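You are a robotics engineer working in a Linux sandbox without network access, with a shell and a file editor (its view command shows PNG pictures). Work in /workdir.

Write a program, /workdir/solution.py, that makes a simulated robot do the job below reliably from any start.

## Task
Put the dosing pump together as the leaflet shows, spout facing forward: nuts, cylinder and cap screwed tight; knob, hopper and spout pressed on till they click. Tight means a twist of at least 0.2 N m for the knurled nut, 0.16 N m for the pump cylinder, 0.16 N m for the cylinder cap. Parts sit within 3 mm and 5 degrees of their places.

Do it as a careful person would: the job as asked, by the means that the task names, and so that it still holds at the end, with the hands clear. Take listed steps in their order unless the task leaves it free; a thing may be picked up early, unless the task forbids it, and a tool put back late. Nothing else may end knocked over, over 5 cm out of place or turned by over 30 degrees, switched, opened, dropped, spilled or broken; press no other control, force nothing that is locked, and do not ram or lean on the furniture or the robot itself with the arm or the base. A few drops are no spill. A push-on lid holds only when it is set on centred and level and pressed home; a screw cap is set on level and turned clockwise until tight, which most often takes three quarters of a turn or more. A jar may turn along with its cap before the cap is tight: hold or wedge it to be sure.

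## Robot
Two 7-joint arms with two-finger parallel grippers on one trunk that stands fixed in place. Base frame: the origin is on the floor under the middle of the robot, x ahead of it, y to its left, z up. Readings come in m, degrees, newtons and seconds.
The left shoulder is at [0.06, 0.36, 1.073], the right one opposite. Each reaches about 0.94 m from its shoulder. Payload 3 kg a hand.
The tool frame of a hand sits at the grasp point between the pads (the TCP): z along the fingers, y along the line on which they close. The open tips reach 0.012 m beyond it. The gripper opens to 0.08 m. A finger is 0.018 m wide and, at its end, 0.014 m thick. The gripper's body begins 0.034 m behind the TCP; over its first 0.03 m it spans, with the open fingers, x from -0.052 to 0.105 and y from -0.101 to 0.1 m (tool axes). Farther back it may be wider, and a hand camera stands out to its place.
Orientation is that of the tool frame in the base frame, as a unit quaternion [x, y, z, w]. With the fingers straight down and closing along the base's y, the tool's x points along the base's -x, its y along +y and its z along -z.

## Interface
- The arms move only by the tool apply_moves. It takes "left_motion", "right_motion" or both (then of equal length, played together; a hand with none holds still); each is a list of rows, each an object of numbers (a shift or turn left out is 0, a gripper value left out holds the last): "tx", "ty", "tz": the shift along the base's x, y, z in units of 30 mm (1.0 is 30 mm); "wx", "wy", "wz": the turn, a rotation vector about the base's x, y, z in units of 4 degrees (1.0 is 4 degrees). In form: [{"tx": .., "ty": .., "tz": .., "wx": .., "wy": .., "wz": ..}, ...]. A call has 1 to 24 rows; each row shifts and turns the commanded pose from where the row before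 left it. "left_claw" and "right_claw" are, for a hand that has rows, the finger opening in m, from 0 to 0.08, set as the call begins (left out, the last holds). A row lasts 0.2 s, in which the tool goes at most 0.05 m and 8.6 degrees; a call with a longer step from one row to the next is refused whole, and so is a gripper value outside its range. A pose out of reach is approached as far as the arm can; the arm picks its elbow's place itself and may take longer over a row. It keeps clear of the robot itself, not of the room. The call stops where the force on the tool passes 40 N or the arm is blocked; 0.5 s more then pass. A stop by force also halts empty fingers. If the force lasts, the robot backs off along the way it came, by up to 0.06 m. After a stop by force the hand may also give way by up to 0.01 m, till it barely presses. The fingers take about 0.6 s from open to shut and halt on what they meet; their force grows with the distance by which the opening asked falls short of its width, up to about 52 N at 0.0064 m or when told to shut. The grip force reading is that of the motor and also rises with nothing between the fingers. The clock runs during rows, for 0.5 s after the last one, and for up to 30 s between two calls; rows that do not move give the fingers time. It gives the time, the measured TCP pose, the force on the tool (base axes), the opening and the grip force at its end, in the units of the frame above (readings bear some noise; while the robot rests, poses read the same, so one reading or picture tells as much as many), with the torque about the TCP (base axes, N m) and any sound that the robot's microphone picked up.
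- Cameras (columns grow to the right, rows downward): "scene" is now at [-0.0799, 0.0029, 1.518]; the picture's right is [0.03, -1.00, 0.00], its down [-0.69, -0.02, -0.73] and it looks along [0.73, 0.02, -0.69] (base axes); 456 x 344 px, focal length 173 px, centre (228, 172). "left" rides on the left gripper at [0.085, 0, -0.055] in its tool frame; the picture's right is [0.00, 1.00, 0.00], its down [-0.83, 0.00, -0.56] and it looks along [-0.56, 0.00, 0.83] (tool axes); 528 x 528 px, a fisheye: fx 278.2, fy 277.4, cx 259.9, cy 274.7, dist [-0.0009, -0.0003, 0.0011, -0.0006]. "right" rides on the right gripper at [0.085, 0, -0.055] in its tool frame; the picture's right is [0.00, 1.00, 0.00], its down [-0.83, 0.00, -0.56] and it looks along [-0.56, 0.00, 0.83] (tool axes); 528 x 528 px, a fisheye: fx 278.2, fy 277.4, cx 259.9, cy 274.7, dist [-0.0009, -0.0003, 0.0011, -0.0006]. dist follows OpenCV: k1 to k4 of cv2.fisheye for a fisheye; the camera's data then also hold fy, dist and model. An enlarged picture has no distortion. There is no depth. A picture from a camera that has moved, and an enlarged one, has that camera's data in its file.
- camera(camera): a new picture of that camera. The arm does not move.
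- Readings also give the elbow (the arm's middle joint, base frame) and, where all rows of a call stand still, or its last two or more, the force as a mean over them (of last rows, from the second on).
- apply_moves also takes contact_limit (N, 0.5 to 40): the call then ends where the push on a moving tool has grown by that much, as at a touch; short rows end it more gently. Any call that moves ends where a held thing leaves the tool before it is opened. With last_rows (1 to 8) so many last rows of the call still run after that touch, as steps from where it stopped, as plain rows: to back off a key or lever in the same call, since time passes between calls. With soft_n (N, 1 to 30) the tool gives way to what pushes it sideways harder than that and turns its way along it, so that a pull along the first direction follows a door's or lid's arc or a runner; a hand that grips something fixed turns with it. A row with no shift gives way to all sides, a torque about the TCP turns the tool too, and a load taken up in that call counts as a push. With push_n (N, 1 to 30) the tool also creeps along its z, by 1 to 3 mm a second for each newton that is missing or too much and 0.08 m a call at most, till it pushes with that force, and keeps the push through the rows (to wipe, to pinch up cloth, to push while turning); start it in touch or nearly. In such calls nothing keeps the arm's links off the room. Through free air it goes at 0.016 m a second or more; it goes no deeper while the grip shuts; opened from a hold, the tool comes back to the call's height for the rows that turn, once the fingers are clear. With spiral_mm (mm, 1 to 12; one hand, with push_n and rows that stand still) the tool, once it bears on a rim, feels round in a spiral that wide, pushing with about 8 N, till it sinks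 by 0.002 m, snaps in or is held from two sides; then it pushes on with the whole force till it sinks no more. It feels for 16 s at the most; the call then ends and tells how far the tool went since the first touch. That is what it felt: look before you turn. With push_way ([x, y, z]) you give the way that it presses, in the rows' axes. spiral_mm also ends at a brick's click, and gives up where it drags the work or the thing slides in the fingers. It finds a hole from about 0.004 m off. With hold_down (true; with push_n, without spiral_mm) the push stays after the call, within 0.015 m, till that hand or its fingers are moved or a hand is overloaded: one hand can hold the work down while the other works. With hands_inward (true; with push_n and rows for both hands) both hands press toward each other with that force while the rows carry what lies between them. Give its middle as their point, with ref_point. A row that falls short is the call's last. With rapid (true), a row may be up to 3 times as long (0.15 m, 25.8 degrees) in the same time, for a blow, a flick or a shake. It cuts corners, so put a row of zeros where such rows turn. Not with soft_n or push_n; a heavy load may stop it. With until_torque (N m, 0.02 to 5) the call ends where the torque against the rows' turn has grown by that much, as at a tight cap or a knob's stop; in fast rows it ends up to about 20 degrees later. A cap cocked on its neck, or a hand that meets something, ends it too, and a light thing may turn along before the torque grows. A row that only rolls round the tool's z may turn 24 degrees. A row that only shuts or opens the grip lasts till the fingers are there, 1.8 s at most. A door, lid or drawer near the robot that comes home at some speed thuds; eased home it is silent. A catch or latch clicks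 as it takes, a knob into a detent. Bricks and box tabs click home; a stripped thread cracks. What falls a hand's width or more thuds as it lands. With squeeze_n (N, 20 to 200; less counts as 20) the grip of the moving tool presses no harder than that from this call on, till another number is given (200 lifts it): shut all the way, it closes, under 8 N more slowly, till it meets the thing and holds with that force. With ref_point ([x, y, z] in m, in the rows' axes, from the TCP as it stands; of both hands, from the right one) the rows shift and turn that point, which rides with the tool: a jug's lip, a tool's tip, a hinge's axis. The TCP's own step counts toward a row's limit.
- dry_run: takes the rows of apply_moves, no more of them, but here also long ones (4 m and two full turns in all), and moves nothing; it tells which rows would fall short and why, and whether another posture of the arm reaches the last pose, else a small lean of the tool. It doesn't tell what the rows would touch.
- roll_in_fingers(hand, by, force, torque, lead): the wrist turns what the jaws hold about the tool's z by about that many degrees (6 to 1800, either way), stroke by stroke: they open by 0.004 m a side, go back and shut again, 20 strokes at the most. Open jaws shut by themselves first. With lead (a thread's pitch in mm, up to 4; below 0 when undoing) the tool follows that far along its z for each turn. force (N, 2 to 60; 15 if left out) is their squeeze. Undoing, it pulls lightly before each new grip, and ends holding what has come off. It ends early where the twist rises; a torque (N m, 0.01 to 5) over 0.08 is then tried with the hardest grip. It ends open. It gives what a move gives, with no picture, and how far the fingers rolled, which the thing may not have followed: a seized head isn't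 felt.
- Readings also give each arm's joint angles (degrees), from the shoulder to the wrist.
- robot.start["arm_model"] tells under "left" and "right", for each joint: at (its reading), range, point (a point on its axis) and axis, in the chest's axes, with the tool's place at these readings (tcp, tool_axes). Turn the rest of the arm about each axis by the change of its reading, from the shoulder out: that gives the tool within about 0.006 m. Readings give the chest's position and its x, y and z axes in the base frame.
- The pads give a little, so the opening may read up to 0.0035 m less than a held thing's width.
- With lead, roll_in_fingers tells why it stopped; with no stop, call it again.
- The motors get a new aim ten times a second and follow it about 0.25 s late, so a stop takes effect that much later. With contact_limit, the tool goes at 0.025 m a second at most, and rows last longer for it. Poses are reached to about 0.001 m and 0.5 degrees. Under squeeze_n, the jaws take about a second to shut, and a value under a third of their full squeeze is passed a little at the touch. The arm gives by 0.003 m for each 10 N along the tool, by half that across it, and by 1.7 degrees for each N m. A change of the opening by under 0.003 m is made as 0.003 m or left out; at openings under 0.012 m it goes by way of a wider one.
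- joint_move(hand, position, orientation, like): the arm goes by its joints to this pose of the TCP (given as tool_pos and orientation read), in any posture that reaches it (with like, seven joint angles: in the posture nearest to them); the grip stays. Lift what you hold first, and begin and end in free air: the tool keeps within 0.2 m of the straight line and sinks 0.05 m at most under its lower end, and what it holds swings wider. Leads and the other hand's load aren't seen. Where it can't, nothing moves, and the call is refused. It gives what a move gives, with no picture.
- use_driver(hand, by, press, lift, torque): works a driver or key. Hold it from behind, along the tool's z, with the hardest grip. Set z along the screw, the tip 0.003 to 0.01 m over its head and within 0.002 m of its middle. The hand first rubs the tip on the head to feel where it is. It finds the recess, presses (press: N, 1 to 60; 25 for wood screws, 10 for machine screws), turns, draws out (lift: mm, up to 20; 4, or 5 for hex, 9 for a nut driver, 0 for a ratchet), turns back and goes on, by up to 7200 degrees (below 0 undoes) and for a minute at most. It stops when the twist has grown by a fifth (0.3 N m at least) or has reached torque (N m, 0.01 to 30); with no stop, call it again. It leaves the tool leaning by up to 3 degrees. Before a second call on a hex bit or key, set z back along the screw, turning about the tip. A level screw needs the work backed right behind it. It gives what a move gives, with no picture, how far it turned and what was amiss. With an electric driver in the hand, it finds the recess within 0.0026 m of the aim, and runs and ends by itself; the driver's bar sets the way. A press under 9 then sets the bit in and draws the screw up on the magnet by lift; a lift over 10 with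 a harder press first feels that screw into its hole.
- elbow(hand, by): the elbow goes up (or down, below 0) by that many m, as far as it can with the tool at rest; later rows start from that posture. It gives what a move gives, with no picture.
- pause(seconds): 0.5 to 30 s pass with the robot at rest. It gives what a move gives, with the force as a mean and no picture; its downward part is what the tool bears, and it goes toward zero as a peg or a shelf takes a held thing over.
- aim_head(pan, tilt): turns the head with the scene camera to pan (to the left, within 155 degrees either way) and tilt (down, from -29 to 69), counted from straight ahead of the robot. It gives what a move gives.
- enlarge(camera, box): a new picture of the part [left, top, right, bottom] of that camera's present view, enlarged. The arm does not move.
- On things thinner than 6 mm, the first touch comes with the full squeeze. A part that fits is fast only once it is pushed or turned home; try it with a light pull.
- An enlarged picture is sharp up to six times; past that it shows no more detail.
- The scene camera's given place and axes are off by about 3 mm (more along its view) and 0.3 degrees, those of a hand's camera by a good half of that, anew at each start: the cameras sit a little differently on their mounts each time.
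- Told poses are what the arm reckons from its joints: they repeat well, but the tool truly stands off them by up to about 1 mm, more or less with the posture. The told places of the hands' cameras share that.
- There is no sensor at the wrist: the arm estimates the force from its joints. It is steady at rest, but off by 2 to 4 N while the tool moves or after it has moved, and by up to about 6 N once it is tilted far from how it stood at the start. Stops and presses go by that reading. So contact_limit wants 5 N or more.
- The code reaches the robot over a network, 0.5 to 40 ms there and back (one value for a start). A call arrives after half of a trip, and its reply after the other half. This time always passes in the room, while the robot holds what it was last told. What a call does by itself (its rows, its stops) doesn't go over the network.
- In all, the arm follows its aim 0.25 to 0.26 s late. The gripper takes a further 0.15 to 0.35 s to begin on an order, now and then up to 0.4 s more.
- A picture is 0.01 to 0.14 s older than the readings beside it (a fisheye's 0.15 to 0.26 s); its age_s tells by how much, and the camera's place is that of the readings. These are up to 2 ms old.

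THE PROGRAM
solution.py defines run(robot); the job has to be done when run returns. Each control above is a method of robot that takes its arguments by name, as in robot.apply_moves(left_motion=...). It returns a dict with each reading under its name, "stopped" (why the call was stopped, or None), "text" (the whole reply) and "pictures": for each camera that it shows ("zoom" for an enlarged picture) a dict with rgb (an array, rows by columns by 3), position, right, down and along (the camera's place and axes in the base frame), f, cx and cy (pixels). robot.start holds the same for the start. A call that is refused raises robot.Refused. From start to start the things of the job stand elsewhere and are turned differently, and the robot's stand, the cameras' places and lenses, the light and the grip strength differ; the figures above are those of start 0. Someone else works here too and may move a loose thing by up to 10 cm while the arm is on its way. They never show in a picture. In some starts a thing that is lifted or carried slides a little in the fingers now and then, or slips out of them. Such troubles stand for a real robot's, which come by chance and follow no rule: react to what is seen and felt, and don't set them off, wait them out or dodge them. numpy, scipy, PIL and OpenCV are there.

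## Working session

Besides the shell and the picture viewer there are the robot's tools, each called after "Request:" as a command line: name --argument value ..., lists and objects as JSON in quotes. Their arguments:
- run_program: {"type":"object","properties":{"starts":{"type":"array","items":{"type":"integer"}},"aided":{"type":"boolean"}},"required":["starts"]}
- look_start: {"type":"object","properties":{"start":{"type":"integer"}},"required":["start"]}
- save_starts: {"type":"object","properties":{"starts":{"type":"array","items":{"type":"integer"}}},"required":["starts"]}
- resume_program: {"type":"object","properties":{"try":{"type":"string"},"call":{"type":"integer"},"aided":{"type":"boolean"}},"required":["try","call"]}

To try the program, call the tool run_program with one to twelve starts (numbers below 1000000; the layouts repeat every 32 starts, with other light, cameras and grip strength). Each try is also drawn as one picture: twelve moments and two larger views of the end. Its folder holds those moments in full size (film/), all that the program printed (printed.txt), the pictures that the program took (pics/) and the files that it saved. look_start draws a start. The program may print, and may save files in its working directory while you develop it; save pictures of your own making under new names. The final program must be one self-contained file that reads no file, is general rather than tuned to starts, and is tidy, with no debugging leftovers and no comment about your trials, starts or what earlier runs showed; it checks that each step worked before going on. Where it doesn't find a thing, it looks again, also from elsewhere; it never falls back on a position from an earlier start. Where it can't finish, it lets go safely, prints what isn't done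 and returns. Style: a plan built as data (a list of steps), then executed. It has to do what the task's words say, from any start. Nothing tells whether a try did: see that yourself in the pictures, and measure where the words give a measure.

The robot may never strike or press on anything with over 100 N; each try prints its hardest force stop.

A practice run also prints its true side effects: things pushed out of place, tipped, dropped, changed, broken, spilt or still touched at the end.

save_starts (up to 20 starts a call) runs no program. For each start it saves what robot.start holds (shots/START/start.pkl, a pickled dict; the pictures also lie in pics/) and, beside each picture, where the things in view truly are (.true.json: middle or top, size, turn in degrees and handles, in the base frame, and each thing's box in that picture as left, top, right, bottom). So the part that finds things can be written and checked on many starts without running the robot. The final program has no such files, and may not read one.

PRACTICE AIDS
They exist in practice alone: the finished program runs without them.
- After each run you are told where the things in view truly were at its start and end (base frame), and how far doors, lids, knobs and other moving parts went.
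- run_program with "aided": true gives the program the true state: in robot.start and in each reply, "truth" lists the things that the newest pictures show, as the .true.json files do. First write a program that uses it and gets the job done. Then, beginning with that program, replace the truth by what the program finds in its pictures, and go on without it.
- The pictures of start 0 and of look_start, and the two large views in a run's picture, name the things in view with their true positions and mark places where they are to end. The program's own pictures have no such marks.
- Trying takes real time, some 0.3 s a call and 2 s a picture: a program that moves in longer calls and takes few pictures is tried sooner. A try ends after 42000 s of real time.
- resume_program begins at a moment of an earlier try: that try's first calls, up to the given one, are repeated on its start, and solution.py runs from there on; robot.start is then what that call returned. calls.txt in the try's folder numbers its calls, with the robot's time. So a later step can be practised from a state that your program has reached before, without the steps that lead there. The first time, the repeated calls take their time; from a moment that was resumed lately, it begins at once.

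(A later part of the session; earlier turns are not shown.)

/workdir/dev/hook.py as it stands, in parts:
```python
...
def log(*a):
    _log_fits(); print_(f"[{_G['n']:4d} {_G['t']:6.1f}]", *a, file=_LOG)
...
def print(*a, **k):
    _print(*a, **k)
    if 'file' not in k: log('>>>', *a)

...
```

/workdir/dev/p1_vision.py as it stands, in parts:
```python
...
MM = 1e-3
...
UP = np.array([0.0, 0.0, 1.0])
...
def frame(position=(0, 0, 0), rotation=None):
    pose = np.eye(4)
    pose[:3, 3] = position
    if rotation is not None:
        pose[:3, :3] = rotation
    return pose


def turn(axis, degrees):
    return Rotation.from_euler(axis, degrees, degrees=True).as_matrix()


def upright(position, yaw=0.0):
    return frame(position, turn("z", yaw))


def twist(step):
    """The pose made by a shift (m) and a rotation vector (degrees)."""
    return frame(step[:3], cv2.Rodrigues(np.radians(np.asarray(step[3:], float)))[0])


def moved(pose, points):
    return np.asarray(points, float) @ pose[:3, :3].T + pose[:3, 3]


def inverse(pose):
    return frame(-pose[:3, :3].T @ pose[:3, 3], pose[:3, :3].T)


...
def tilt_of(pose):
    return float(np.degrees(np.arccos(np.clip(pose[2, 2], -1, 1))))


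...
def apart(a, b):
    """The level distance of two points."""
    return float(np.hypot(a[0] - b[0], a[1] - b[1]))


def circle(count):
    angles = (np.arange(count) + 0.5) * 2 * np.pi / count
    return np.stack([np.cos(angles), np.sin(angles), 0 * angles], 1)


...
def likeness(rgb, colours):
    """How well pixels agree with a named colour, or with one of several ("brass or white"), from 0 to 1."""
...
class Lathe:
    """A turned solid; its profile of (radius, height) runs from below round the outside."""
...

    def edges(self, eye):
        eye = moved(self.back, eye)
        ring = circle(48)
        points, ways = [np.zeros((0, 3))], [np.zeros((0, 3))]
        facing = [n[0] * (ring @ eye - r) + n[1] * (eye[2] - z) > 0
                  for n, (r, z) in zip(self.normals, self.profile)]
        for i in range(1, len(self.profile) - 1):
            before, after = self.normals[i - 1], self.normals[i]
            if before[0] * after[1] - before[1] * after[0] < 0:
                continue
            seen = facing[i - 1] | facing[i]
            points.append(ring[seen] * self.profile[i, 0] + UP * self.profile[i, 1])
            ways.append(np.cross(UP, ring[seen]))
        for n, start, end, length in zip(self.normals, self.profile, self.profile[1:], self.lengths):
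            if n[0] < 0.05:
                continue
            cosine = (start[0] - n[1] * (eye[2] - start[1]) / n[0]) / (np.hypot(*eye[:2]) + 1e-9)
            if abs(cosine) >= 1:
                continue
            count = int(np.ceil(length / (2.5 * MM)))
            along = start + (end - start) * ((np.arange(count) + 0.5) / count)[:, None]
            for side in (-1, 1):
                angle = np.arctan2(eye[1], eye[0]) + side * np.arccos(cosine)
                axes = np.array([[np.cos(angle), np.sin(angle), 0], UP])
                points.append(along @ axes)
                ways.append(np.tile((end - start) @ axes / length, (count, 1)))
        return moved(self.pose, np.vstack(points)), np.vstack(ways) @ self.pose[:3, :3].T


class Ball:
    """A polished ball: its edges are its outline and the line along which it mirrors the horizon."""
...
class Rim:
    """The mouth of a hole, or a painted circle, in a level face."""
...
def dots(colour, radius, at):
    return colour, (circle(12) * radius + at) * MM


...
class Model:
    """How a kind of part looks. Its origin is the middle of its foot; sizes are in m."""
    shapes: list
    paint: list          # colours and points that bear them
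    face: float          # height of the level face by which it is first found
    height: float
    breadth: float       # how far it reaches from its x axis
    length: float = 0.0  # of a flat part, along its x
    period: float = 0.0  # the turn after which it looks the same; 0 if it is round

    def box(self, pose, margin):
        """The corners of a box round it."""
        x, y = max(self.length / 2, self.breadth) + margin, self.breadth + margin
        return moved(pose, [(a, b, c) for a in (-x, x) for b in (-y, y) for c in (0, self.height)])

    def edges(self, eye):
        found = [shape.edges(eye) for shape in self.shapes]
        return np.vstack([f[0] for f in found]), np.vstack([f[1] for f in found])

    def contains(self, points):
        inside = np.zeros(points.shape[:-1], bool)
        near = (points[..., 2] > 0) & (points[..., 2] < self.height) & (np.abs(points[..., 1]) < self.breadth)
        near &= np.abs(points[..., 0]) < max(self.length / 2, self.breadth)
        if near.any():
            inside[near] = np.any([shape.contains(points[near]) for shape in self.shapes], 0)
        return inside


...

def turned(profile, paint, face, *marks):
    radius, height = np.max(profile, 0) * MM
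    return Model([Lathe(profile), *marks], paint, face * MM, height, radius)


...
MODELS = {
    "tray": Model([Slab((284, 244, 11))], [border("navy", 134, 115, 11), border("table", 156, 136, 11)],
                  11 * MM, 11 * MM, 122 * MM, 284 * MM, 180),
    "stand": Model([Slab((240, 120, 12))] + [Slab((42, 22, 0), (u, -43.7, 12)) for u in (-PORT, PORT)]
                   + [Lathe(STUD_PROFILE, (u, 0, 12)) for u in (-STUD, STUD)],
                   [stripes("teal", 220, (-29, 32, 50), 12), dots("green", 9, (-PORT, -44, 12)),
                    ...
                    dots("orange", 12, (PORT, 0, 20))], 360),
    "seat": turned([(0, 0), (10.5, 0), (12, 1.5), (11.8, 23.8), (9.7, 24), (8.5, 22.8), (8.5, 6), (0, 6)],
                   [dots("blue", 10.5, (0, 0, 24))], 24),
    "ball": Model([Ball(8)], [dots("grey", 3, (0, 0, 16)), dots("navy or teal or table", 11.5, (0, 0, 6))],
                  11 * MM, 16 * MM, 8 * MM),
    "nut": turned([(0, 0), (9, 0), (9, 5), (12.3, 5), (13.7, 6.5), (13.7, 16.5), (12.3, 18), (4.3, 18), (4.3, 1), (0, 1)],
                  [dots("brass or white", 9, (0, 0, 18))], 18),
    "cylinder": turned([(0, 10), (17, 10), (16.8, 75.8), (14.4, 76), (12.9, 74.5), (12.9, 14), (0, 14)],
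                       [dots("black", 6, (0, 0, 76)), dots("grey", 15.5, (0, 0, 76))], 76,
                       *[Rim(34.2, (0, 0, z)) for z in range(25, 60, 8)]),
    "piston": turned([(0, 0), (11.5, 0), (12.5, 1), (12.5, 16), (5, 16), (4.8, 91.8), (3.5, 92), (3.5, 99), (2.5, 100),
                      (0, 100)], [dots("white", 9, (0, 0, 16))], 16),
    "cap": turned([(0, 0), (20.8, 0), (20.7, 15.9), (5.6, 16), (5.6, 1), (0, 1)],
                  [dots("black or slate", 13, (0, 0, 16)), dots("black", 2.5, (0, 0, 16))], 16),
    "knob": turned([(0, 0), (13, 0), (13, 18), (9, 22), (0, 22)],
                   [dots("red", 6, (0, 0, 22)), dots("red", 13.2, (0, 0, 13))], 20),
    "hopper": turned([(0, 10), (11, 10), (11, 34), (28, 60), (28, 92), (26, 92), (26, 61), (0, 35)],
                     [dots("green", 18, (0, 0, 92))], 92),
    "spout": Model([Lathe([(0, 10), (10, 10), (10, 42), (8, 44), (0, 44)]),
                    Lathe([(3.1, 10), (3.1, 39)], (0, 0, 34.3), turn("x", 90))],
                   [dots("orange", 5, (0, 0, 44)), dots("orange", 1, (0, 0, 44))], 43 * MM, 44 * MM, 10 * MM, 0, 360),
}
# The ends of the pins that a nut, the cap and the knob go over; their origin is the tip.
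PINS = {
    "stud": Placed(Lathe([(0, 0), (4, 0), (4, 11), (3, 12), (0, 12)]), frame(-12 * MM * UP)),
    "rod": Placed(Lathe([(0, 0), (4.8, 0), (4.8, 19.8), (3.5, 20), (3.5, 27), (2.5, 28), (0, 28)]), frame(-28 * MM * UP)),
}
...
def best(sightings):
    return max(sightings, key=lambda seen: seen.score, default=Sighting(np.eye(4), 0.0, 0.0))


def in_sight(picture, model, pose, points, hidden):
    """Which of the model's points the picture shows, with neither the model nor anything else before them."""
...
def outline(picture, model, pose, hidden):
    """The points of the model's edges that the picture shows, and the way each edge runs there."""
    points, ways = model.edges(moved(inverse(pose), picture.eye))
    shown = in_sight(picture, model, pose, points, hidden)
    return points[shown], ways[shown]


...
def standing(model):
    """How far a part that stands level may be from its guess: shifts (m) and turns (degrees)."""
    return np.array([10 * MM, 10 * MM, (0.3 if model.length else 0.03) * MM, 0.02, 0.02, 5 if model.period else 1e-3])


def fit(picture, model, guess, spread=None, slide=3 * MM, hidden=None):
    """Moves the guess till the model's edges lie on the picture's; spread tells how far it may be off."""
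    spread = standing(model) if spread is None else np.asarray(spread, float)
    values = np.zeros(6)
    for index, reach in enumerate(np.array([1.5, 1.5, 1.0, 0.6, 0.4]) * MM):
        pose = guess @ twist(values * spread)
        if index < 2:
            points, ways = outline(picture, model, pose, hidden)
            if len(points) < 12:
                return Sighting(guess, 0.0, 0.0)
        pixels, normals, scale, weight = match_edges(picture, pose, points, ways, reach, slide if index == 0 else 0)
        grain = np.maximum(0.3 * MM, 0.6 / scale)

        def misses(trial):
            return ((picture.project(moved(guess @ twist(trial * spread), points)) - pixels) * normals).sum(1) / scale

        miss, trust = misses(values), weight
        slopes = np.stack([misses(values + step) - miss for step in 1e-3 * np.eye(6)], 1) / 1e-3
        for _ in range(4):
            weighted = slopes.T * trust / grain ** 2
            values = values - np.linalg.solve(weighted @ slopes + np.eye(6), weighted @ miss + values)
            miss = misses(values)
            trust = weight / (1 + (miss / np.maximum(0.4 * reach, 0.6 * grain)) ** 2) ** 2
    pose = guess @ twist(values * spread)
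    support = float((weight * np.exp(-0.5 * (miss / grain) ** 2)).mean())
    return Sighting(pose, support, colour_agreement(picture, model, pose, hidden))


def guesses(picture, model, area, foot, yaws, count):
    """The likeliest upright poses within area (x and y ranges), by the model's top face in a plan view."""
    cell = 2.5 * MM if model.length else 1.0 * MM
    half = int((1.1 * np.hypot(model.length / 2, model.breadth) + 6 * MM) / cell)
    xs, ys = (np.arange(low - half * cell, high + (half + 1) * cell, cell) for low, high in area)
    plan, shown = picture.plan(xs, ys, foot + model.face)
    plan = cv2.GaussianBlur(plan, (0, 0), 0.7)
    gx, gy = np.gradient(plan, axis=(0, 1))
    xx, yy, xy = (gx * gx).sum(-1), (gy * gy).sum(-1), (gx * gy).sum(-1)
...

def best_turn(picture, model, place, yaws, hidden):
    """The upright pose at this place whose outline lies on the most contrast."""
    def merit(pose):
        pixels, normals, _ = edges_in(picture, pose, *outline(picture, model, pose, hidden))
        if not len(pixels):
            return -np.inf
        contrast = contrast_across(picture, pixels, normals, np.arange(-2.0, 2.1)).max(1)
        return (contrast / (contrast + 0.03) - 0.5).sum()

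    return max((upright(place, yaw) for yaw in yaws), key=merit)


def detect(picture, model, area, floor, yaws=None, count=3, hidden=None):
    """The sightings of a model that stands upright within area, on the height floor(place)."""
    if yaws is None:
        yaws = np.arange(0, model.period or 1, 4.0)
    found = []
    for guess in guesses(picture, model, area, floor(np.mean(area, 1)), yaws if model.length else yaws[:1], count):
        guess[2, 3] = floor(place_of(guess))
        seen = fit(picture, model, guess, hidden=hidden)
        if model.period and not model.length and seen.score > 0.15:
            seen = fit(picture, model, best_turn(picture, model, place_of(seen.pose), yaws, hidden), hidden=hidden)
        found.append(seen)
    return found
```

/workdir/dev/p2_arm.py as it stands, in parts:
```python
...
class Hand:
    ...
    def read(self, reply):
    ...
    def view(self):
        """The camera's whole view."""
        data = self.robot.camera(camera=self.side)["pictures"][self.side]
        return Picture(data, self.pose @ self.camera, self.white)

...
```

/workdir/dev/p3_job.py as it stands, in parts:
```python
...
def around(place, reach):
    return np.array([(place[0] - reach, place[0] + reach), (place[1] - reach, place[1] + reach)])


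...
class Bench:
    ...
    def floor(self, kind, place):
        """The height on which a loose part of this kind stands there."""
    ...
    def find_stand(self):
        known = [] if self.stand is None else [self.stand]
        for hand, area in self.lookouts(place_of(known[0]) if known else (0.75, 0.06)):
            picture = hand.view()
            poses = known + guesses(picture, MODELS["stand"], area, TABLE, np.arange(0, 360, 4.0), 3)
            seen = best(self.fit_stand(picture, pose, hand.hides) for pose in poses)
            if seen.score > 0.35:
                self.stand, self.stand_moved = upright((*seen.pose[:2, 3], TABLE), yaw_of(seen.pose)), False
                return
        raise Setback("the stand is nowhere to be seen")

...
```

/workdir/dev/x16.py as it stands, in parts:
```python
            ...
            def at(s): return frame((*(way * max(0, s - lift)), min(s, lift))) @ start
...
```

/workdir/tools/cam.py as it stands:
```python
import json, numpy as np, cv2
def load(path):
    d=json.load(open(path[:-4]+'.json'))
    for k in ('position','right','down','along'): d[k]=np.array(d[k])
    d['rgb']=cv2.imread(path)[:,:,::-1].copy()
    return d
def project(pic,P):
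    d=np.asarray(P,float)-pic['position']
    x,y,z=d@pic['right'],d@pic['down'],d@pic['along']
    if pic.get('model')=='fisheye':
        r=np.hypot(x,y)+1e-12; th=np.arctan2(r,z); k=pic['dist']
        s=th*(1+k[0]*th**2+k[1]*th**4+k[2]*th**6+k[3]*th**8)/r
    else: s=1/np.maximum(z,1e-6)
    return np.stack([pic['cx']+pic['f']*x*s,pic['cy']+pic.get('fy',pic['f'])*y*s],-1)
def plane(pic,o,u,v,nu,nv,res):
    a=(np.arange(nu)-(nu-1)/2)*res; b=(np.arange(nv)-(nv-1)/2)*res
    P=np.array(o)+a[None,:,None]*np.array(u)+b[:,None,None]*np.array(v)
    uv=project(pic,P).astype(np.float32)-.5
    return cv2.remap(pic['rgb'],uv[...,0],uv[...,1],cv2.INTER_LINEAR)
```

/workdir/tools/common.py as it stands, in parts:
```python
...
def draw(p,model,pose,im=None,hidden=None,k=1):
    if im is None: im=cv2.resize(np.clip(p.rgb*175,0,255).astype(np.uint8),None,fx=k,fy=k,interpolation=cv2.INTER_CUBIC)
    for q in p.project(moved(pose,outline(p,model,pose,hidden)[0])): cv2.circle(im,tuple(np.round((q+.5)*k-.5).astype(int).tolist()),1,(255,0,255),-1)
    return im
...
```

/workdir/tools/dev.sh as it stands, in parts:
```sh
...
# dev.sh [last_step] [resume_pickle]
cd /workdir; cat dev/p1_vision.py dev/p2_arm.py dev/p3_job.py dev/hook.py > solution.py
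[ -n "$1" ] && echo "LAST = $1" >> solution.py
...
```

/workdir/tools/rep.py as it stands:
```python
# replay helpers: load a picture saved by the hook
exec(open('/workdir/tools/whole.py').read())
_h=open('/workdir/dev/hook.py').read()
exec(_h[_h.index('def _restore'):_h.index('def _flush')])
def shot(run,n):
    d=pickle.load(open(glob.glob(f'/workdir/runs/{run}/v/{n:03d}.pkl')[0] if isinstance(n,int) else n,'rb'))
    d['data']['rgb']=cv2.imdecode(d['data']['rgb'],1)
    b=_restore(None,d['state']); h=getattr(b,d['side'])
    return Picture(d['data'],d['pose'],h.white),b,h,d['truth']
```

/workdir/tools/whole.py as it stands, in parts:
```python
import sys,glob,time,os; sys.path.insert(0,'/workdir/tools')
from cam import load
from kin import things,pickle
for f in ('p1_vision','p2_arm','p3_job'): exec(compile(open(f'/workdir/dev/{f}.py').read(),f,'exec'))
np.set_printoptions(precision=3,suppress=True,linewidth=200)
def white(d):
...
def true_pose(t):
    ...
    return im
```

View /tmp/m.png

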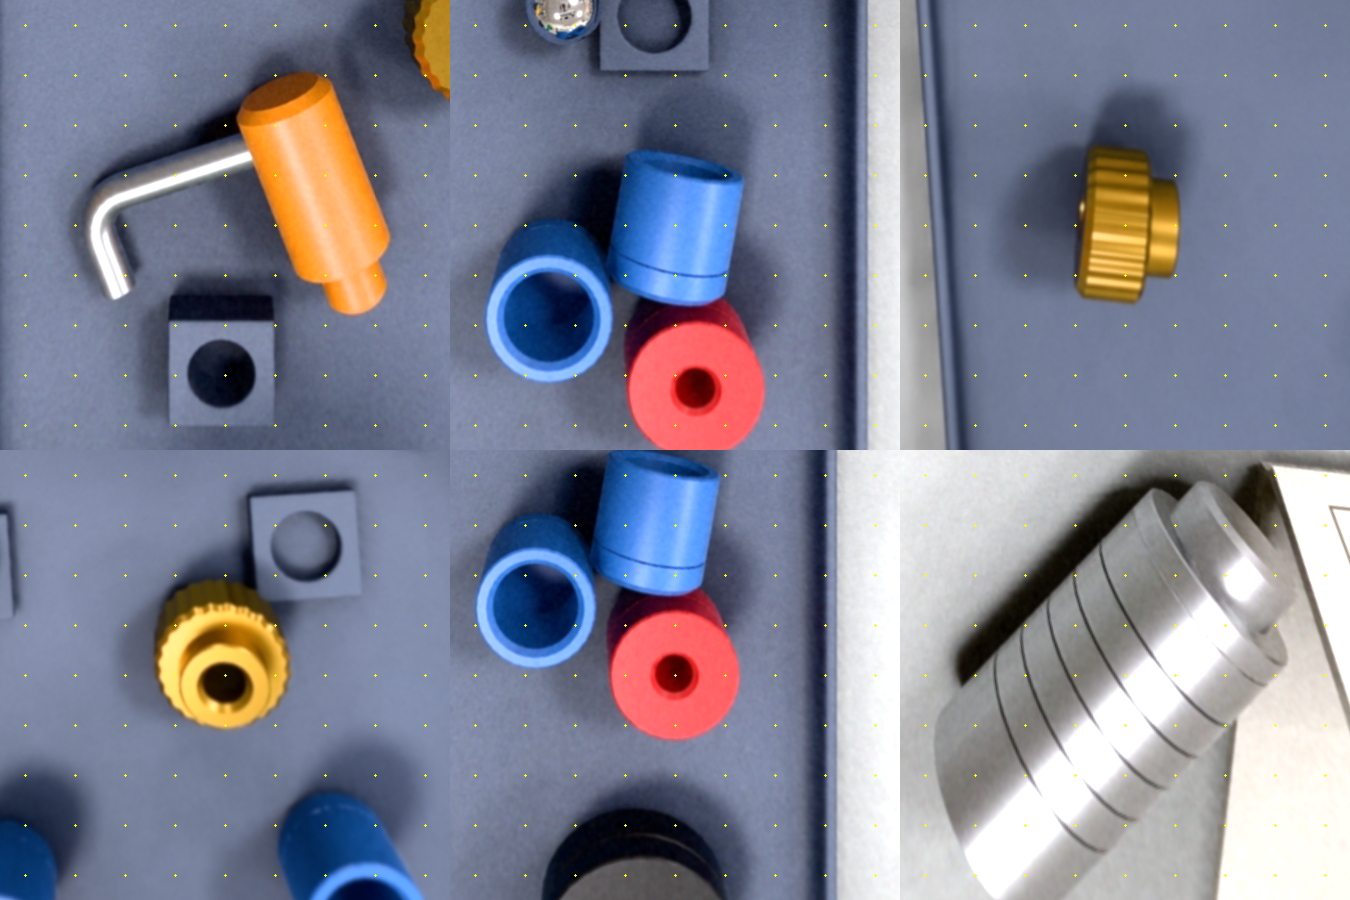

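```bash
cd /workdir && mkdir -p bak && cp dev/p1_vision.py bak/p1_033.py && cp dev/p2_arm.py bak/p2_033.py && cp dev/p3_job.py bak/p3_033.py && python3 - <<'E'
import re
p='dev/p1_vision.py'; s=open(p).read()
def rep(a,b):
    global s
    assert s.count(a)==1,(s.count(a),a)
    s=s.replace(a,b)
rep('''    def edges(self, eye):
        eye = moved(self.back, eye)
        ring = circle(48)''','''    def skin(self):
        """Points just off its outer side and its foot."""
        rings = [circle(16) * r + UP * z for n, start, end, length
                 in zip(self.normals, self.profile, self.profile[1:], self.lengths) if n[0] > 0.5 or start[1] == end[1] == 0
                 for r, z in np.linspace(start, end, 2 + int(length / (7 * MM) + 0.7))[1:-1] + 0.3 * MM * n]
        return moved(self.pose, np.vstack(rings))

    def edges(self, eye):
        eye = moved(self.back, eye)
        ring = circle(48)''')
rep('''    period: float = 0.0  # the turn after which it looks the same; 0 if it is round

''','''    period: float = 0.0  # the turn after which it looks the same; 0 if it is round
    coat: str = ""       # the colour of its side, if it can fall over

    @property
    def squat(self):
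        return not self.length and self.height < 2.5 * self.breadth

''')
rep('''def turned(profile, paint, face, *marks):
    radius, height = np.max(profile, 0) * MM
    return Model([Lathe(profile), *marks], paint, face * MM, height, radius)
''','''def turned(coat, profile, paint, face, *marks, period=0):
    radius, height = np.max(profile, 0) * MM
    return Model([Lathe(profile), *marks], paint, face * MM, height, radius, 0.0, period, coat)
''')
a=s.index('    "seat": turned('); b=s.index('# The ends of the pins')
s=s[:a]+'''    "ball": Model([Ball(8)], [dots("grey", 3, (0, 0, 16)), dots("navy or teal or table", 11.5, (0, 0, 6))],
                  11 * MM, 16 * MM, 8 * MM),
    "seat": turned("blue", [(0, 3), (5, 3), (5, 0), (10.5, 0), (12, 1.5), (11.8, 23.8), (9.7, 24), (8.5, 22.8), (8.5, 6),
                            (0, 6)], [dots("blue", 10.5, (0, 0, 24))], 24),
    "nut": turned("brass", [(0, 8), (4.3, 8), (4.3, 0), (9, 0), (9, 5), (12.3, 5), (13.7, 6.5), (13.7, 16.5), (12.3, 18),
                            (4.3, 18), (4.3, 9), (0, 9)], [dots("brass or white", 9, (0, 0, 18))], 18),
    "cylinder": turned("grey or slate", [(0, 0), (11.8, 0), (11.8, 10), (17, 10), (16.8, 75.8), (14.4, 76), (12.9, 74.5),
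                                         (12.9, 14), (0, 14)],
                       [dots("black", 6, (0, 0, 76)), dots("grey", 15.5, (0, 0, 76))], 76,
                       *[Rim(34.2, (0, 0, z)) for z in range(25, 60, 8)]),
    "piston": turned("grey or slate", [(0, 0), (11.5, 0), (12.5, 1), (12.5, 16), (5, 16), (4.8, 91.8), (3.5, 92), (3.5, 99),
                                       (2.5, 100), (0, 100)], [dots("white", 9, (0, 0, 16))], 16),
    "cap": turned("black or slate", [(0, 11), (17, 11), (17, 0), (20.8, 0), (20.7, 15.9), (5.6, 16), (5.6, 12), (0, 12)],
                  [dots("black or slate", 13, (0, 0, 16)), dots("black", 2.5, (0, 0, 16))], 16),
    "knob": turned("red", [(0, 9), (4, 9), (4, 0), (13, 0), (13, 18), (9, 22), (0, 22)],
                   [dots("red", 6, (0, 0, 22)), dots("red", 13.2, (0, 0, 13))], 20),
    "hopper": turned("green", [(0, 0), (8, 0), (8, 10), (11, 10), (11, 34), (28, 60), (28, 92), (26, 92), (26, 61), (0, 35)],
                     [dots("green", 18, (0, 0, 92))], 92),
    "spout": turned("orange", [(0, 0), (6, 0), (6, 10), (10, 10), (10, 42), (8, 44), (0, 44)],
                    [dots("orange", 5, (0, 0, 44)), dots("orange", 1, (0, 0, 44))], 43,
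                    Lathe([(3.1, 10), (3.1, 39)], (0, 0, 34.3), turn("x", 90)), period=360),
}
'''+s[b:]
rep('''def fit(picture, model, guess, spread=None, slide=3 * MM, hidden=None):
    """Moves the guess till the model's edges lie on the picture's; spread tells how far it may be off."""
    spread = standing(model) if spread is None else np.asarray(spread, float)
    values = np.zeros(6)
    for index, reach in enumerate(np.array([1.5, 1.5, 1.0, 0.6, 0.4]) * MM):
        pose = guess @ twist(values * spread)
''','''def fit(picture, model, guess, spread=None, slide=3 * MM, hidden=None, axes=None):
    """Moves the guess till the model's edges lie on the picture's.

    spread tells how far it may be off, along and about its own axes or those given."""
    spread = standing(model) if spread is None else np.asarray(spread, float)
    axes = guess if axes is None else axes
    values, offset = np.zeros(6), inverse(axes) @ guess

    def posed(trial):
        return axes @ twist(trial * spread) @ offset

    for index, reach in enumerate(np.array([1.5, 1.5, 1.0, 0.6, 0.4]) * MM):
        pose = posed(values)
''')
rep("moved(guess @ twist(trial * spread), points))","moved(posed(trial), points))")
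rep('''    pose = guess @ twist(values * spread)
    support''','''    pose = posed(values)
    support''')
a=s.index('def guesses('); b=s.index('def best_turn(')
s=s[:a]+'''def face_stencil(model, pose):
    """The edges of an upright model's face (points and ways) and its painted points, as a plan view shows them."""
    points, ways = model.edges(UP * 10)
    level = (np.abs(points[:, 2] - model.face) < 3.5 * MM) & (np.abs(ways[:, 2]) < 0.1)
    return moved(pose, points[level]), ways[level] @ pose[:3, :3].T, [moved(pose, marks) for _, marks in model.paint]


def cast_stencil(picture, height, model, pose):
    """The same for a model in any pose: what the camera sees of it, cast on the plan at this height."""
    def cast(points):
        rays = moved(pose, points) - picture.eye
        return picture.eye + rays * (height - picture.eye[2]) / rays[:, 2:]

    points, ways = outline(picture, model, pose, None)
    marks = [cast(marks[in_sight(picture, model, pose, marks, None)]) for _, marks in model.paint]
    return cast(points), cast(points + 0.1 * MM * ways) - cast(points), marks


def guesses(picture, model, area, height, poses, stencil, count, blur=0.0):
    """The likeliest places within area (x and y ranges) for poses at its middle, by their stencils in a plan view."""
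    cell = 2.5 * MM if model.length else 1.0 * MM
    middle, stencils = np.mean(area, 1), [stencil(model, pose) for pose in poses]
    half = int(max(np.abs(np.vstack([spots, *marks])[:, :2] - middle).max(initial=0) for spots, _, marks in stencils) / cell) + 4
    xs, ys = (np.arange(low - half * cell, high + (half + 1) * cell, cell) for low, high in area)
    plan, shown = picture.plan(xs, ys, height)
    plan = cv2.GaussianBlur(plan, (0, 0), 0.7)
    gx, gy = np.gradient(plan, axis=(0, 1))
    xx, yy, xy = (gx * gx).sum(-1), (gy * gy).sum(-1), (gx * gy).sum(-1)
    fields = [(xx - yy) / (xx + yy + 0.003), 2 * xy / (xx + yy + 0.003)]
    fields += [likeness(plan, colour) for colour, _ in model.paint]
    fields = [cv2.GaussianBlur(np.float32(f * shown), (0, 0), blur / cell + 0.01) for f in fields]

    def matched(values, spots, weights):
        kernel = np.zeros((2 * half + 1, 2 * half + 1), np.float32)
        np.add.at(kernel, tuple((np.round((spots[:, :2] - middle) / cell).astype(int) + half).T), weights / max(len(spots), 1))
        return cv2.filter2D(values, -1, kernel)[half:-half, half:-half]

    scores = []
    for spots, ways, marks in stencils:
        double = 2 * np.arctan2(ways[:, 1], ways[:, 0]) + np.pi
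        edges = matched(fields[0], spots, np.cos(double)) + matched(fields[1], spots, np.sin(double))
        colours = [matched(field, points, 1.0) for field, points in zip(fields[2:], marks)]
        scores.append(np.maximum(edges, 0) * (0.05 + np.mean(colours, 0) + np.min(colours, 0)) / 2)
    merit, which = np.max(scores, 0), np.argmax(scores, 0)
    found = []
    for _ in range(count):
        i, j = np.unravel_index(np.argmax(merit), merit.shape)
        if merit[i, j] < 0.03:
            break
        found.append(frame((xs[i + half] - middle[0], ys[j + half] - middle[1], 0)) @ poses[which[i, j]])
        cv2.circle(merit, (int(j), int(i)), int(min(model.breadth, 25 * MM) / cell), 0, -1)
    return found


def upright_guesses(picture, model, area, foot, yaws, count):
    poses = [upright((*np.mean(area, 1), foot), yaw) for yaw in yaws]
    return guesses(picture, model, area, foot + model.face, poses, face_stencil, count)


'''+s[b:]
rep("for guess in guesses(picture, model, area, floor(np.mean(area, 1)), yaws if model.length else yaws[:1], count):",
    "for guess in upright_guesses(picture, model, area, floor(np.mean(area, 1)), yaws if model.length else yaws[:1], count):")
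s+='''

def middle_of(model, pose):
    return moved(pose, UP * model.height / 2)


def lowest(model, pose):
    """The height of the model's lowest point."""
    if model.length:
        return model.box(pose, 0)[:, 2].min()
    if not model.coat:
        return pose[2, 3]
    radii, heights = model.shapes[0].profile.T
    return pose[2, 3] + (heights * pose[2, 2] - radii * np.hypot(*pose[2, :2])).min()


def resting(model, place, rotation):
    """The pose in which the model, so turned, rests on a floor with its middle over this place."""
    pose = frame(rotation=rotation)
    return frame(place - np.r_[middle_of(model, pose)[:2], lowest(model, pose)], rotation)


def fit_fallen(picture, model, pose, floor, hidden):
    """Fits a part that may lean or rest on something, by trying it higher, sloped and turned."""
    def merit(seen):
        gap = (lowest(model, seen.pose) - floor(middle_of(model, seen.pose))) / MM
        return seen.score - 0.01 * np.sqrt(max(gap - 1, 0)) - 0.02 * max(-gap - 1, 0)

    def tried(start, rise=0, *angles):
        middle = middle_of(model, start)
        axes = upright(middle, np.degrees(np.arctan2(*start[1::-1, 0 if model.length else 2])))
        sight = (picture.eye - middle) / (picture.eye - middle)[2]
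        change = frame(rise * MM * sight) @ axes @ twist((0, 0, 0, *(angles or (0, 0, 0)))) @ inverse(axes)
        return fit(picture, model, change @ start, (8 * MM, 8 * MM, 1.5 * MM, 6, 6, 6), 4 * MM, hidden, axes)

    step = min(14, 0.9 / max(model.length, model.height))
    changes = [(0,), (10,), (-6,)] + [(0, *(side * axis * (16, step, step))) for axis in np.eye(3) for side in (-1, 1)]
    seen = tried(pose)
    for _ in range(4 if seen.score > 0.1 else 0):
        better = max((tried(seen.pose, *change) for change in changes), key=merit)
        if merit(better) < merit(seen) + 0.01:
            break
        seen = better
    return replace(seen, support=seen.support + merit(seen) - seen.score)


def detect_fallen(picture, model, area, floor, hidden):
    """The sightings of a model within area that lies, leans or stands on its head."""
    place = np.r_[np.mean(area, 1), floor(np.mean(area, 1))]
    yaws = np.arange(0, 360, 15 if model.squat else 4 if model.length else 7.5)
    if model.length:
        poses = [pose for rise in (0, 0.02) for pose in
                 upright_guesses(picture, model, area, place[2] + rise, yaws[yaws < model.period], 2)]
    elif model.coat:
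        model = replace(model, paint=[(model.coat, model.shapes[0].skin())])
        height, rolls, poses = place[2] + model.breadth, (9, 171) if model.period else (0,), []
        for tilt in (90, 180) if model.squat else (65, 90):
            turns = [turn("ZYZ", (yaw, tilt, roll)) for yaw in (yaws if tilt < 180 else [0]) for roll in rolls]
            poses += guesses(picture, model, area, height, [resting(model, place, rotation) for rotation in turns],
                             partial(cast_stencil, picture, height), 2, blur=model.height / 80)
    else:
        return []
    return [fit_fallen(picture, model, pose, floor, hidden) for pose in poses]
'''
open(p,'w').write(s)
p='dev/p3_job.py'; s=open(p).read()
rep('poses = known + guesses(picture','poses = known + upright_guesses(picture')
open(p,'w').write(s)
E
cat > tools/t_fallen.py <<'E'
exec(open('/workdir/tools/rep.py').read())
import re
ims=[]
kinds=sys.argv[1].split(',') if len(sys.argv)>1 else None
for s in (2,3,5,7):
    run=f'034_start{s}'; L=open(f'/workdir/runs/{run}/log.txt').read()
    for n,kind in re.findall(r'picture (\d+) .*\n.*CLOSE (\w+)',L):
        if kind=='ball' or (kinds and kind not in kinds): continue
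        p,b,h,tr=shot(run,int(n)); m=MODELS[kind]
        ts=[t for t in tr if kind in t['name'].split()[-1]]
        if not ts: continue
        t=min(ts,key=lambda t:apart(t['centre'],h.pose[:,3]))
        area=around(np.array(t['centre'])+[.006,-.005,0],.02); t0=time.time()
        up=best(detect(p,m,area,partial(b.floor,kind),hidden=h.hides))
        fs=sorted(detect_fallen(p,m,area,partial(b.floor,kind),h.hides),key=lambda s:-s.score)
        f=best(fs); w=best([up,f])
        c=moved(w.pose,(0,-.0146 if kind=='spout' else 0,m.height/2))
        print(run[4:],n,kind,'true tilt',t['tilt'],f"| up {up.score:.2f} fallen",' '.join(f"{x.score:.2f}({x.colour:.1f})@{tilt_of(x.pose):.0f}" for x in fs),'err',np.round((c-t['centre'])*1000,1),f'{time.time()-t0:.1f}s')
        ims.append(cv2.resize(draw(p,m,w.pose,hidden=h.hides),(300,300),interpolation=cv2.INTER_AREA)[:,:,::-1])
while len(ims)%6: ims.append(ims[0]*0)
cv2.imwrite('/tmp/m.png',np.vstack([np.hstack(ims[i:i+6]) for i in range(0,len(ims),6)]))
E
python3 tools/t_fallen.py
```

```text
start2 56 block true tilt 10 | up 0.30 fallen 0.85(1.0)@11 0.85(1.0)@10 0.45(0.9)@7 0.36(1.0)@12 err [ 1.2 -0.6 -0.2] 2.2s
start2 57 seat true tilt 0 | up 0.93 fallen 0.50(1.0)@178 0.48(0.7)@91 0.44(0.9)@161 0.38(0.6)@92 err [ 0.7 -0.1 -0. ] 2.7s
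start2 60 nut true tilt 0 | up 0.94 fallen 0.42(0.6)@180 0.39(0.7)@153 0.36(0.7)@87 0.17(0.5)@83 err [ 0.3 -0.2 -0. ] 2.8s
start2 61 nut true tilt 0 | up 0.96 fallen 0.44(0.6)@180 0.43(0.6)@179 0.41(0.7)@68 0.18(0.3)@73 err [ 0.  -0.8 -0. ] 3.6s
start2 62 cylinder true tilt 90 | up 0.08 fallen 0.77(0.9)@90 0.41(0.9)@63 0.39(0.9)@76 0.33(1.0)@87 err [ 1.1 -0.1 -2.9] 6.2s
start2 63 piston true tilt 0 | up 0.81 fallen 0.33(0.6)@65 0.28(0.8)@100 0.23(0.6)@88 0.20(0.7)@66 err [-0.5 -1.1 -0. ] 5.4s
start2 64 cap true tilt 0 | up 0.92 fallen 0.58(1.0)@178 0.30(0.9)@101 0.21(0.7)@87 0.12(0.6)@176 err [0.7 0.5 0. ] 1.3s
start2 65 knob true tilt 180 | up 0.40 fallen 0.53(0.5)@180 0.52(0.5)@180 0.31(0.6)@76 0.22(0.5)@88 err [ 1.   0.2 -2.3] 2.6s
start2 66 hopper true tilt 0 | up 0.62 fallen 0.23(0.6)@60 0.19(0.7)@88 0.08(0.4)@66 0.06(0.4)@88 err [ 0.1 -0.4 -0. ] 4.0s
start2 67 spout true tilt 90 | up 0.34 fallen 0.78(0.9)@89 0.44(0.6)@90 0.29(0.5)@90 0.09(0.2)@67 err [-1.8  5.5 -2.6] 4.5s
start3 56 block true tilt 0 | up 0.91 fallen 0.92(1.0)@2 0.91(1.0)@2 0.91(1.0)@2 0.34(0.9)@12 err [0.1 0.3 0.3] 2.4s
start3 57 cover true tilt 0 | up 0.79 fallen 0.79(1.0)@1 0.79(1.0)@1 0.79(1.0)@0 0.07(0.3)@4 err [-0.2  0.3  0.8] 4.4s
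start3 58 seat true tilt 0 | up 0.88 fallen 0.51(0.9)@91 0.47(0.8)@91 0.45(1.0)@177 0.45(1.0)@177 err [-0.3  0.4 -0. ] 2.1s
start3 59 seat true tilt 0 | up 0.88 fallen 0.49(0.9)@91 0.47(1.0)@177 0.45(1.0)@177 0.44(0.8)@90 err [-0.3 -0.2 -0. ] 2.4s
start3 62 nut true tilt 170 | up 0.40 fallen 0.59(0.7)@172 0.59(0.7)@173 0.47(0.8)@63 0.43(0.8)@66 err [ 0.1  0.4 -0.8] 3.5s
start3 63 nut true tilt 90 | up 0.34 fallen 0.67(0.7)@90 0.64(0.8)@94 0.34(0.7)@155 0.31(0.6)@176 err [-0.4  0.   0.6] 3.8s
start3 64 cylinder true tilt 0 | up 0.28 fallen 0.18(0.6)@78 0.17(0.4)@63 0.16(0.5)@97 0.12(0.3)@66 err [11.3  6.1 -8. ] 4.5s
start3 65 piston true tilt 0 | up 0.74 fallen 0.30(0.6)@56 0.20(0.6)@102 0.14(0.5)@60 0.08(0.4)@91 err [-0.  -0.5 -0. ] 3.7s
start3 66 hopper true tilt 85 | up 0.00 fallen 0.64(0.8)@86 0.63(0.8)@85 0.18(0.9)@81 0.09(0.3)@63 err [ 0.1  0.6 -1.1] 4.0s
start3 67 spout true tilt 52 | up 0.25 fallen 0.73(0.8)@52 0.33(0.7)@66 0.21(0.5)@88 0.13(0.5)@96 err [ 2.7  6.  -0.6] 3.6s
start5 54 block true tilt 25 | up 0.29 fallen 0.93(1.0)@25 0.48(0.9)@23 0.44(0.8)@24 0.28(0.7)@16 err [ 1.   0.3 -0.5] 3.7s
start5 55 seat true tilt 0 | up 0.90 fallen 0.51(0.8)@90 0.47(0.9)@75 0.47(0.9)@177 err [ 0.5 -0.4 -0. ] 3.3s
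start5 56 seat true tilt 0 | up 0.93 fallen 0.50(0.8)@90 0.50(0.8)@90 0.47(1.0)@178 err [-0.3 -0.7 -0. ] 3.2s
start5 59 nut true tilt 0 | up 0.86 fallen 0.39(0.7)@153 0.38(0.8)@68 0.14(0.5)@87 0.10(0.4)@176 err [-0.3 -0.4 -0. ] 2.8s
start5 60 cylinder true tilt 0 | up 0.77 fallen 0.44(0.8)@43 0.39(0.9)@50 0.15(0.4)@91 0.06(0.3)@90 err [ 0.3 -0.3 -0. ] 5.3s
start5 61 piston true tilt 76 | up 0.10 fallen 0.67(0.7)@78 0.67(0.7)@78 0.37(0.7)@63 0.23(0.5)@64 err [ 1.1 -0.2 -3.5] 5.4s
start5 62 hopper true tilt 0 | up 0.72 fallen 0.28(0.8)@70 0.18(0.8)@67 0.17(0.8)@62 0.14(0.7)@90 err [-0.1 -0.1 -0. ] 4.2s
start5 63 spout true tilt 12 | up 0.43 fallen 0.44(0.8)@56 0.38(0.7)@54 0.14(0.3)@60 0.08(0.4)@95 err [11.7  6.8 -4.2] 4.6s
start7 57 block true tilt 0 | up 0.23 fallen 0.91(1.0)@1 0.90(1.0)@1 0.56(1.0)@5 0.45(0.9)@11 err [1.2 0.1 0.2] 2.7s
start7 58 cover true tilt 0 | up 0.78 fallen 0.79(1.0)@0 0.79(1.0)@1 0.79(1.0)@0 0.05(0.3)@1 err [ 0.4 -0.1  0.8] 4.9s
start7 59 seat true tilt 0 | up 0.84 fallen 0.50(0.9)@89 0.48(0.9)@91 0.46(1.0)@178 0.43(1.0)@179 err [-0.5 -0.  -0. ] 2.5s
start7 60 seat true tilt 0 | up 0.84 fallen 0.44(0.9)@177 0.37(0.8)@99 0.33(0.9)@85 err [-0.9  0.1 -0. ] 1.4s
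start7 63 nut true tilt 0 | up 0.84 fallen 0.43(0.6)@180 0.35(0.8)@113 0.17(0.6)@93 0.10(0.4)@174 err [-0.3  0.1 -0. ] 2.8s
start7 64 nut true tilt 0 | up 0.81 fallen 0.42(0.6)@180 0.31(0.8)@93 0.17(0.5)@89 err [ 0.6  0.8 -0. ] 2.7s
start7 65 cylinder true tilt 91 | up 0.00 fallen 0.77(0.9)@90 0.45(0.9)@67 0.39(0.8)@63 0.36(0.9)@79 err [ 1.4  1.  -1. ] 4.3s
start7 66 piston true tilt 90 | up 0.12 fallen 0.47(0.8)@96 0.29(0.7)@101 0.27(0.8)@76 0.22(0.7)@58 err [ 4.8 -0.  -0.5] 7.5s
start7 67 cap true tilt 0 | up 0.87 fallen 0.58(1.0)@179 0.40(0.8)@108 0.18(0.6)@93 0.11(0.9)@177 err [ 0.1  0.5 -0. ] 1.9s
start7 68 hopper true tilt 0 | up 0.68 fallen 0.20(0.7)@74 0.17(0.8)@105 0.15(0.7)@60 0.09(0.4)@91 err [ 0.4  0.7 -0. ] 4.5s
start7 69 spout true tilt 1 | up 0.62 fallen 0.39(0.8)@60 0.24(0.6)@99 0.07(0.3)@63 0.05(0.2)@85 err [-1.1  6.1 -0. ] 5.7s
```

```bash
cd /workdir && python3 - <<'E'
p='dev/p1_vision.py'; s=open(p).read()
def rep(a,b):
    global s
    assert s.count(a)==1,(s.count(a),a)
    s=s.replace(a,b)
rep('''"""Points just off its outer side and its foot."""''','''"""Points just under its outer side and its foot; at a grazing angle they are hidden."""''')
rep("[1:-1] + 0.3 * MM * n]","[1:-1] - 0.6 * MM * n]")
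rep('''    for _ in range(4 if seen.score > 0.1 else 0):''','''    for _ in range(4 if seen.score > 0.13 else 0):''')
a=s.index('def detect_fallen(')
s=s[:a]+'''def detect_stray(picture, model, area, floor, hidden):
    """The sightings of a model within area that may stand, lean, lie or be upside down."""
    found = [replace(seen, support=seen.support + 0.08) for seen in detect(picture, model, area, floor, hidden=hidden)]
    if best(found).score > 0.8 or not (model.length or model.coat):
        return found
    place = np.r_[np.mean(area, 1), floor(np.mean(area, 1))]
    poses = [pose for rise in (0, 0.02 if model.length else 0.01) for pose in
             upright_guesses(picture, model, area, place[2] + rise, np.arange(0, model.length and model.period or 1, 4), 2)]
    if model.period and not model.length:
        poses = [seen.pose for seen in found]
    found += [fit_fallen(picture, model, pose, floor, hidden) for pose in poses]
    if model.coat:
        model, height = replace(model, paint=[(model.coat, model.shapes[0].skin())]), place[2] + model.breadth
        for tilt in (90, 180) if model.squat else (65, 90):
            yaws = np.arange(0, 360, 360 if tilt == 180 else 15 if model.squat else 7.5)
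            poses = [resting(model, place, turn("ZYZ", (yaw, tilt, roll)))
                     for yaw in yaws for roll in ((9, 171) if model.period else (0,))]
            poses = guesses(picture, model, area, height, poses, partial(cast_stencil, picture, height), 2, model.height / 80)
            found += [fit_fallen(picture, model, pose, floor, hidden) for pose in poses]
    return found
'''
open(p,'w').write(s)
p='tools/t_fallen.py'; s=open(p).read()
rep('''        up=best(detect(p,m,area,partial(b.floor,kind),hidden=h.hides))
        fs=sorted(detect_fallen(p,m,area,partial(b.floor,kind),h.hides),key=lambda s:-s.score)
        f=best(fs); w=best([up,f])''','''        if t['tilt']==0 and t['foot_top_z'][0]<.746: continue
        fs=sorted(detect_stray(p,m,area,partial(b.floor,kind),h.hides),key=lambda s:-s.score)[:6]
        w=best(fs)''')
rep('| up {up.score:.2f} fallen','|'); rep('-.0146','-.0205')
open(p,'w').write(s)
E
sed -i 's/0\.0146/0.0205/' dev/hook.py tools/whole.py; python3 tools/t_fallen.py
```

```text
start2 56 block true tilt 10 | 0.85(1.0)@11 0.85(1.0)@10 0.45(0.9)@7 0.38(0.9)@0 0.36(1.0)@12 0.35(1.0)@0 err [ 1.2 -0.6 -0.2] 2.7s
start2 62 cylinder true tilt 90 | 0.77(1.0)@90 0.41(1.0)@63 0.39(0.9)@76 0.33(1.0)@84 0.10(0.2)@0 0.08(0.2)@1 err [ 1.1 -0.1 -2.9] 7.3s
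start2 65 knob true tilt 180 | 0.77(1.0)@180 0.47(0.6)@0 0.44(0.8)@69 0.41(0.6)@1 0.40(0.6)@1 0.26(0.5)@89 err [ 0.7  0.1 -1.9] 3.3s
start2 67 spout true tilt 90 | 0.78(0.9)@89 0.78(0.9)@89 0.60(1.0)@80 0.42(1.0)@0 0.32(0.5)@90 0.32(1.0)@2 err [ 0.3  0.2 -4.1] 6.4s
start3 62 nut true tilt 170 | 0.67(0.9)@173 0.66(0.8)@172 0.52(1.0)@15 0.50(1.0)@9 0.48(1.0)@0 0.48(0.9)@65 err [ 0.   0.4 -0.3] 4.5s
start3 63 nut true tilt 90 | 0.67(1.0)@90 0.67(1.0)@90 0.42(0.7)@0 0.38(0.9)@175 0.38(1.0)@27 0.38(1.0)@177 err [-0.3  0.1  0.4] 4.4s
start3 64 cylinder true tilt 0 | 0.72(1.0)@0 0.72(1.0)@0 0.35(0.7)@0 0.25(0.7)@10 0.20(0.5)@0 0.17(0.6)@91 err [ 0.4  0.2 -0.1] 5.8s
start3 66 hopper true tilt 85 | 0.63(1.0)@85 0.13(1.0)@65 0.11(1.0)@89 0.11(1.0)@65 err [ 0.2  0.6 -1.2] 3.0s
start3 67 spout true tilt 52 | 0.74(0.9)@52 0.53(1.0)@42 0.36(0.9)@22 0.33(1.0)@0 0.33(0.7)@65 0.33(1.0)@0 err [ 1.4  0.5 -2.2] 7.2s
start5 54 block true tilt 25 | 0.93(1.0)@25 0.48(0.9)@23 0.44(0.8)@24 0.37(1.0)@0 0.35(0.9)@0 0.29(0.8)@0 err [ 1.   0.3 -0.5] 3.0s
start5 61 piston true tilt 76 | 0.74(1.0)@78 0.74(1.0)@78 0.43(0.9)@67 0.28(0.7)@64 0.22(0.5)@9 0.13(0.3)@0 err [ 1.  -0.3 -3.3] 6.9s
start5 63 spout true tilt 12 | 0.92(1.0)@12 0.85(1.0)@12 0.51(1.0)@0 0.35(1.0)@60 0.34(0.7)@63 0.32(0.9)@0 err [-0.2  0.1 -0.6] 6.1s
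start7 57 block true tilt 0 | 0.91(1.0)@1 0.90(1.0)@1 0.56(1.0)@5 0.45(0.9)@11 0.31(0.9)@0 0.29(1.0)@0 err [1.2 0.1 0.2] 2.7s
start7 65 cylinder true tilt 91 | 0.77(1.0)@90 0.52(1.0)@93 0.38(1.0)@67 0.33(1.0)@89 err [ 1.4  1.  -1. ] 5.1s
start7 66 piston true tilt 90 | 0.69(0.9)@90 0.29(0.7)@101 0.22(0.8)@59 0.20(0.7)@0 0.16(0.7)@12 0.16(0.7)@4 err [ 0.5  1.6 -0.7] 4.4s
start7 69 spout true tilt 1 | 0.75(1.0)@1 0.70(1.0)@0 0.27(0.6)@66 0.17(0.6)@99 0.09(0.4)@63 0.08(0.3)@89 err [ 0.5  0.7 -0.6] 3.2s
```

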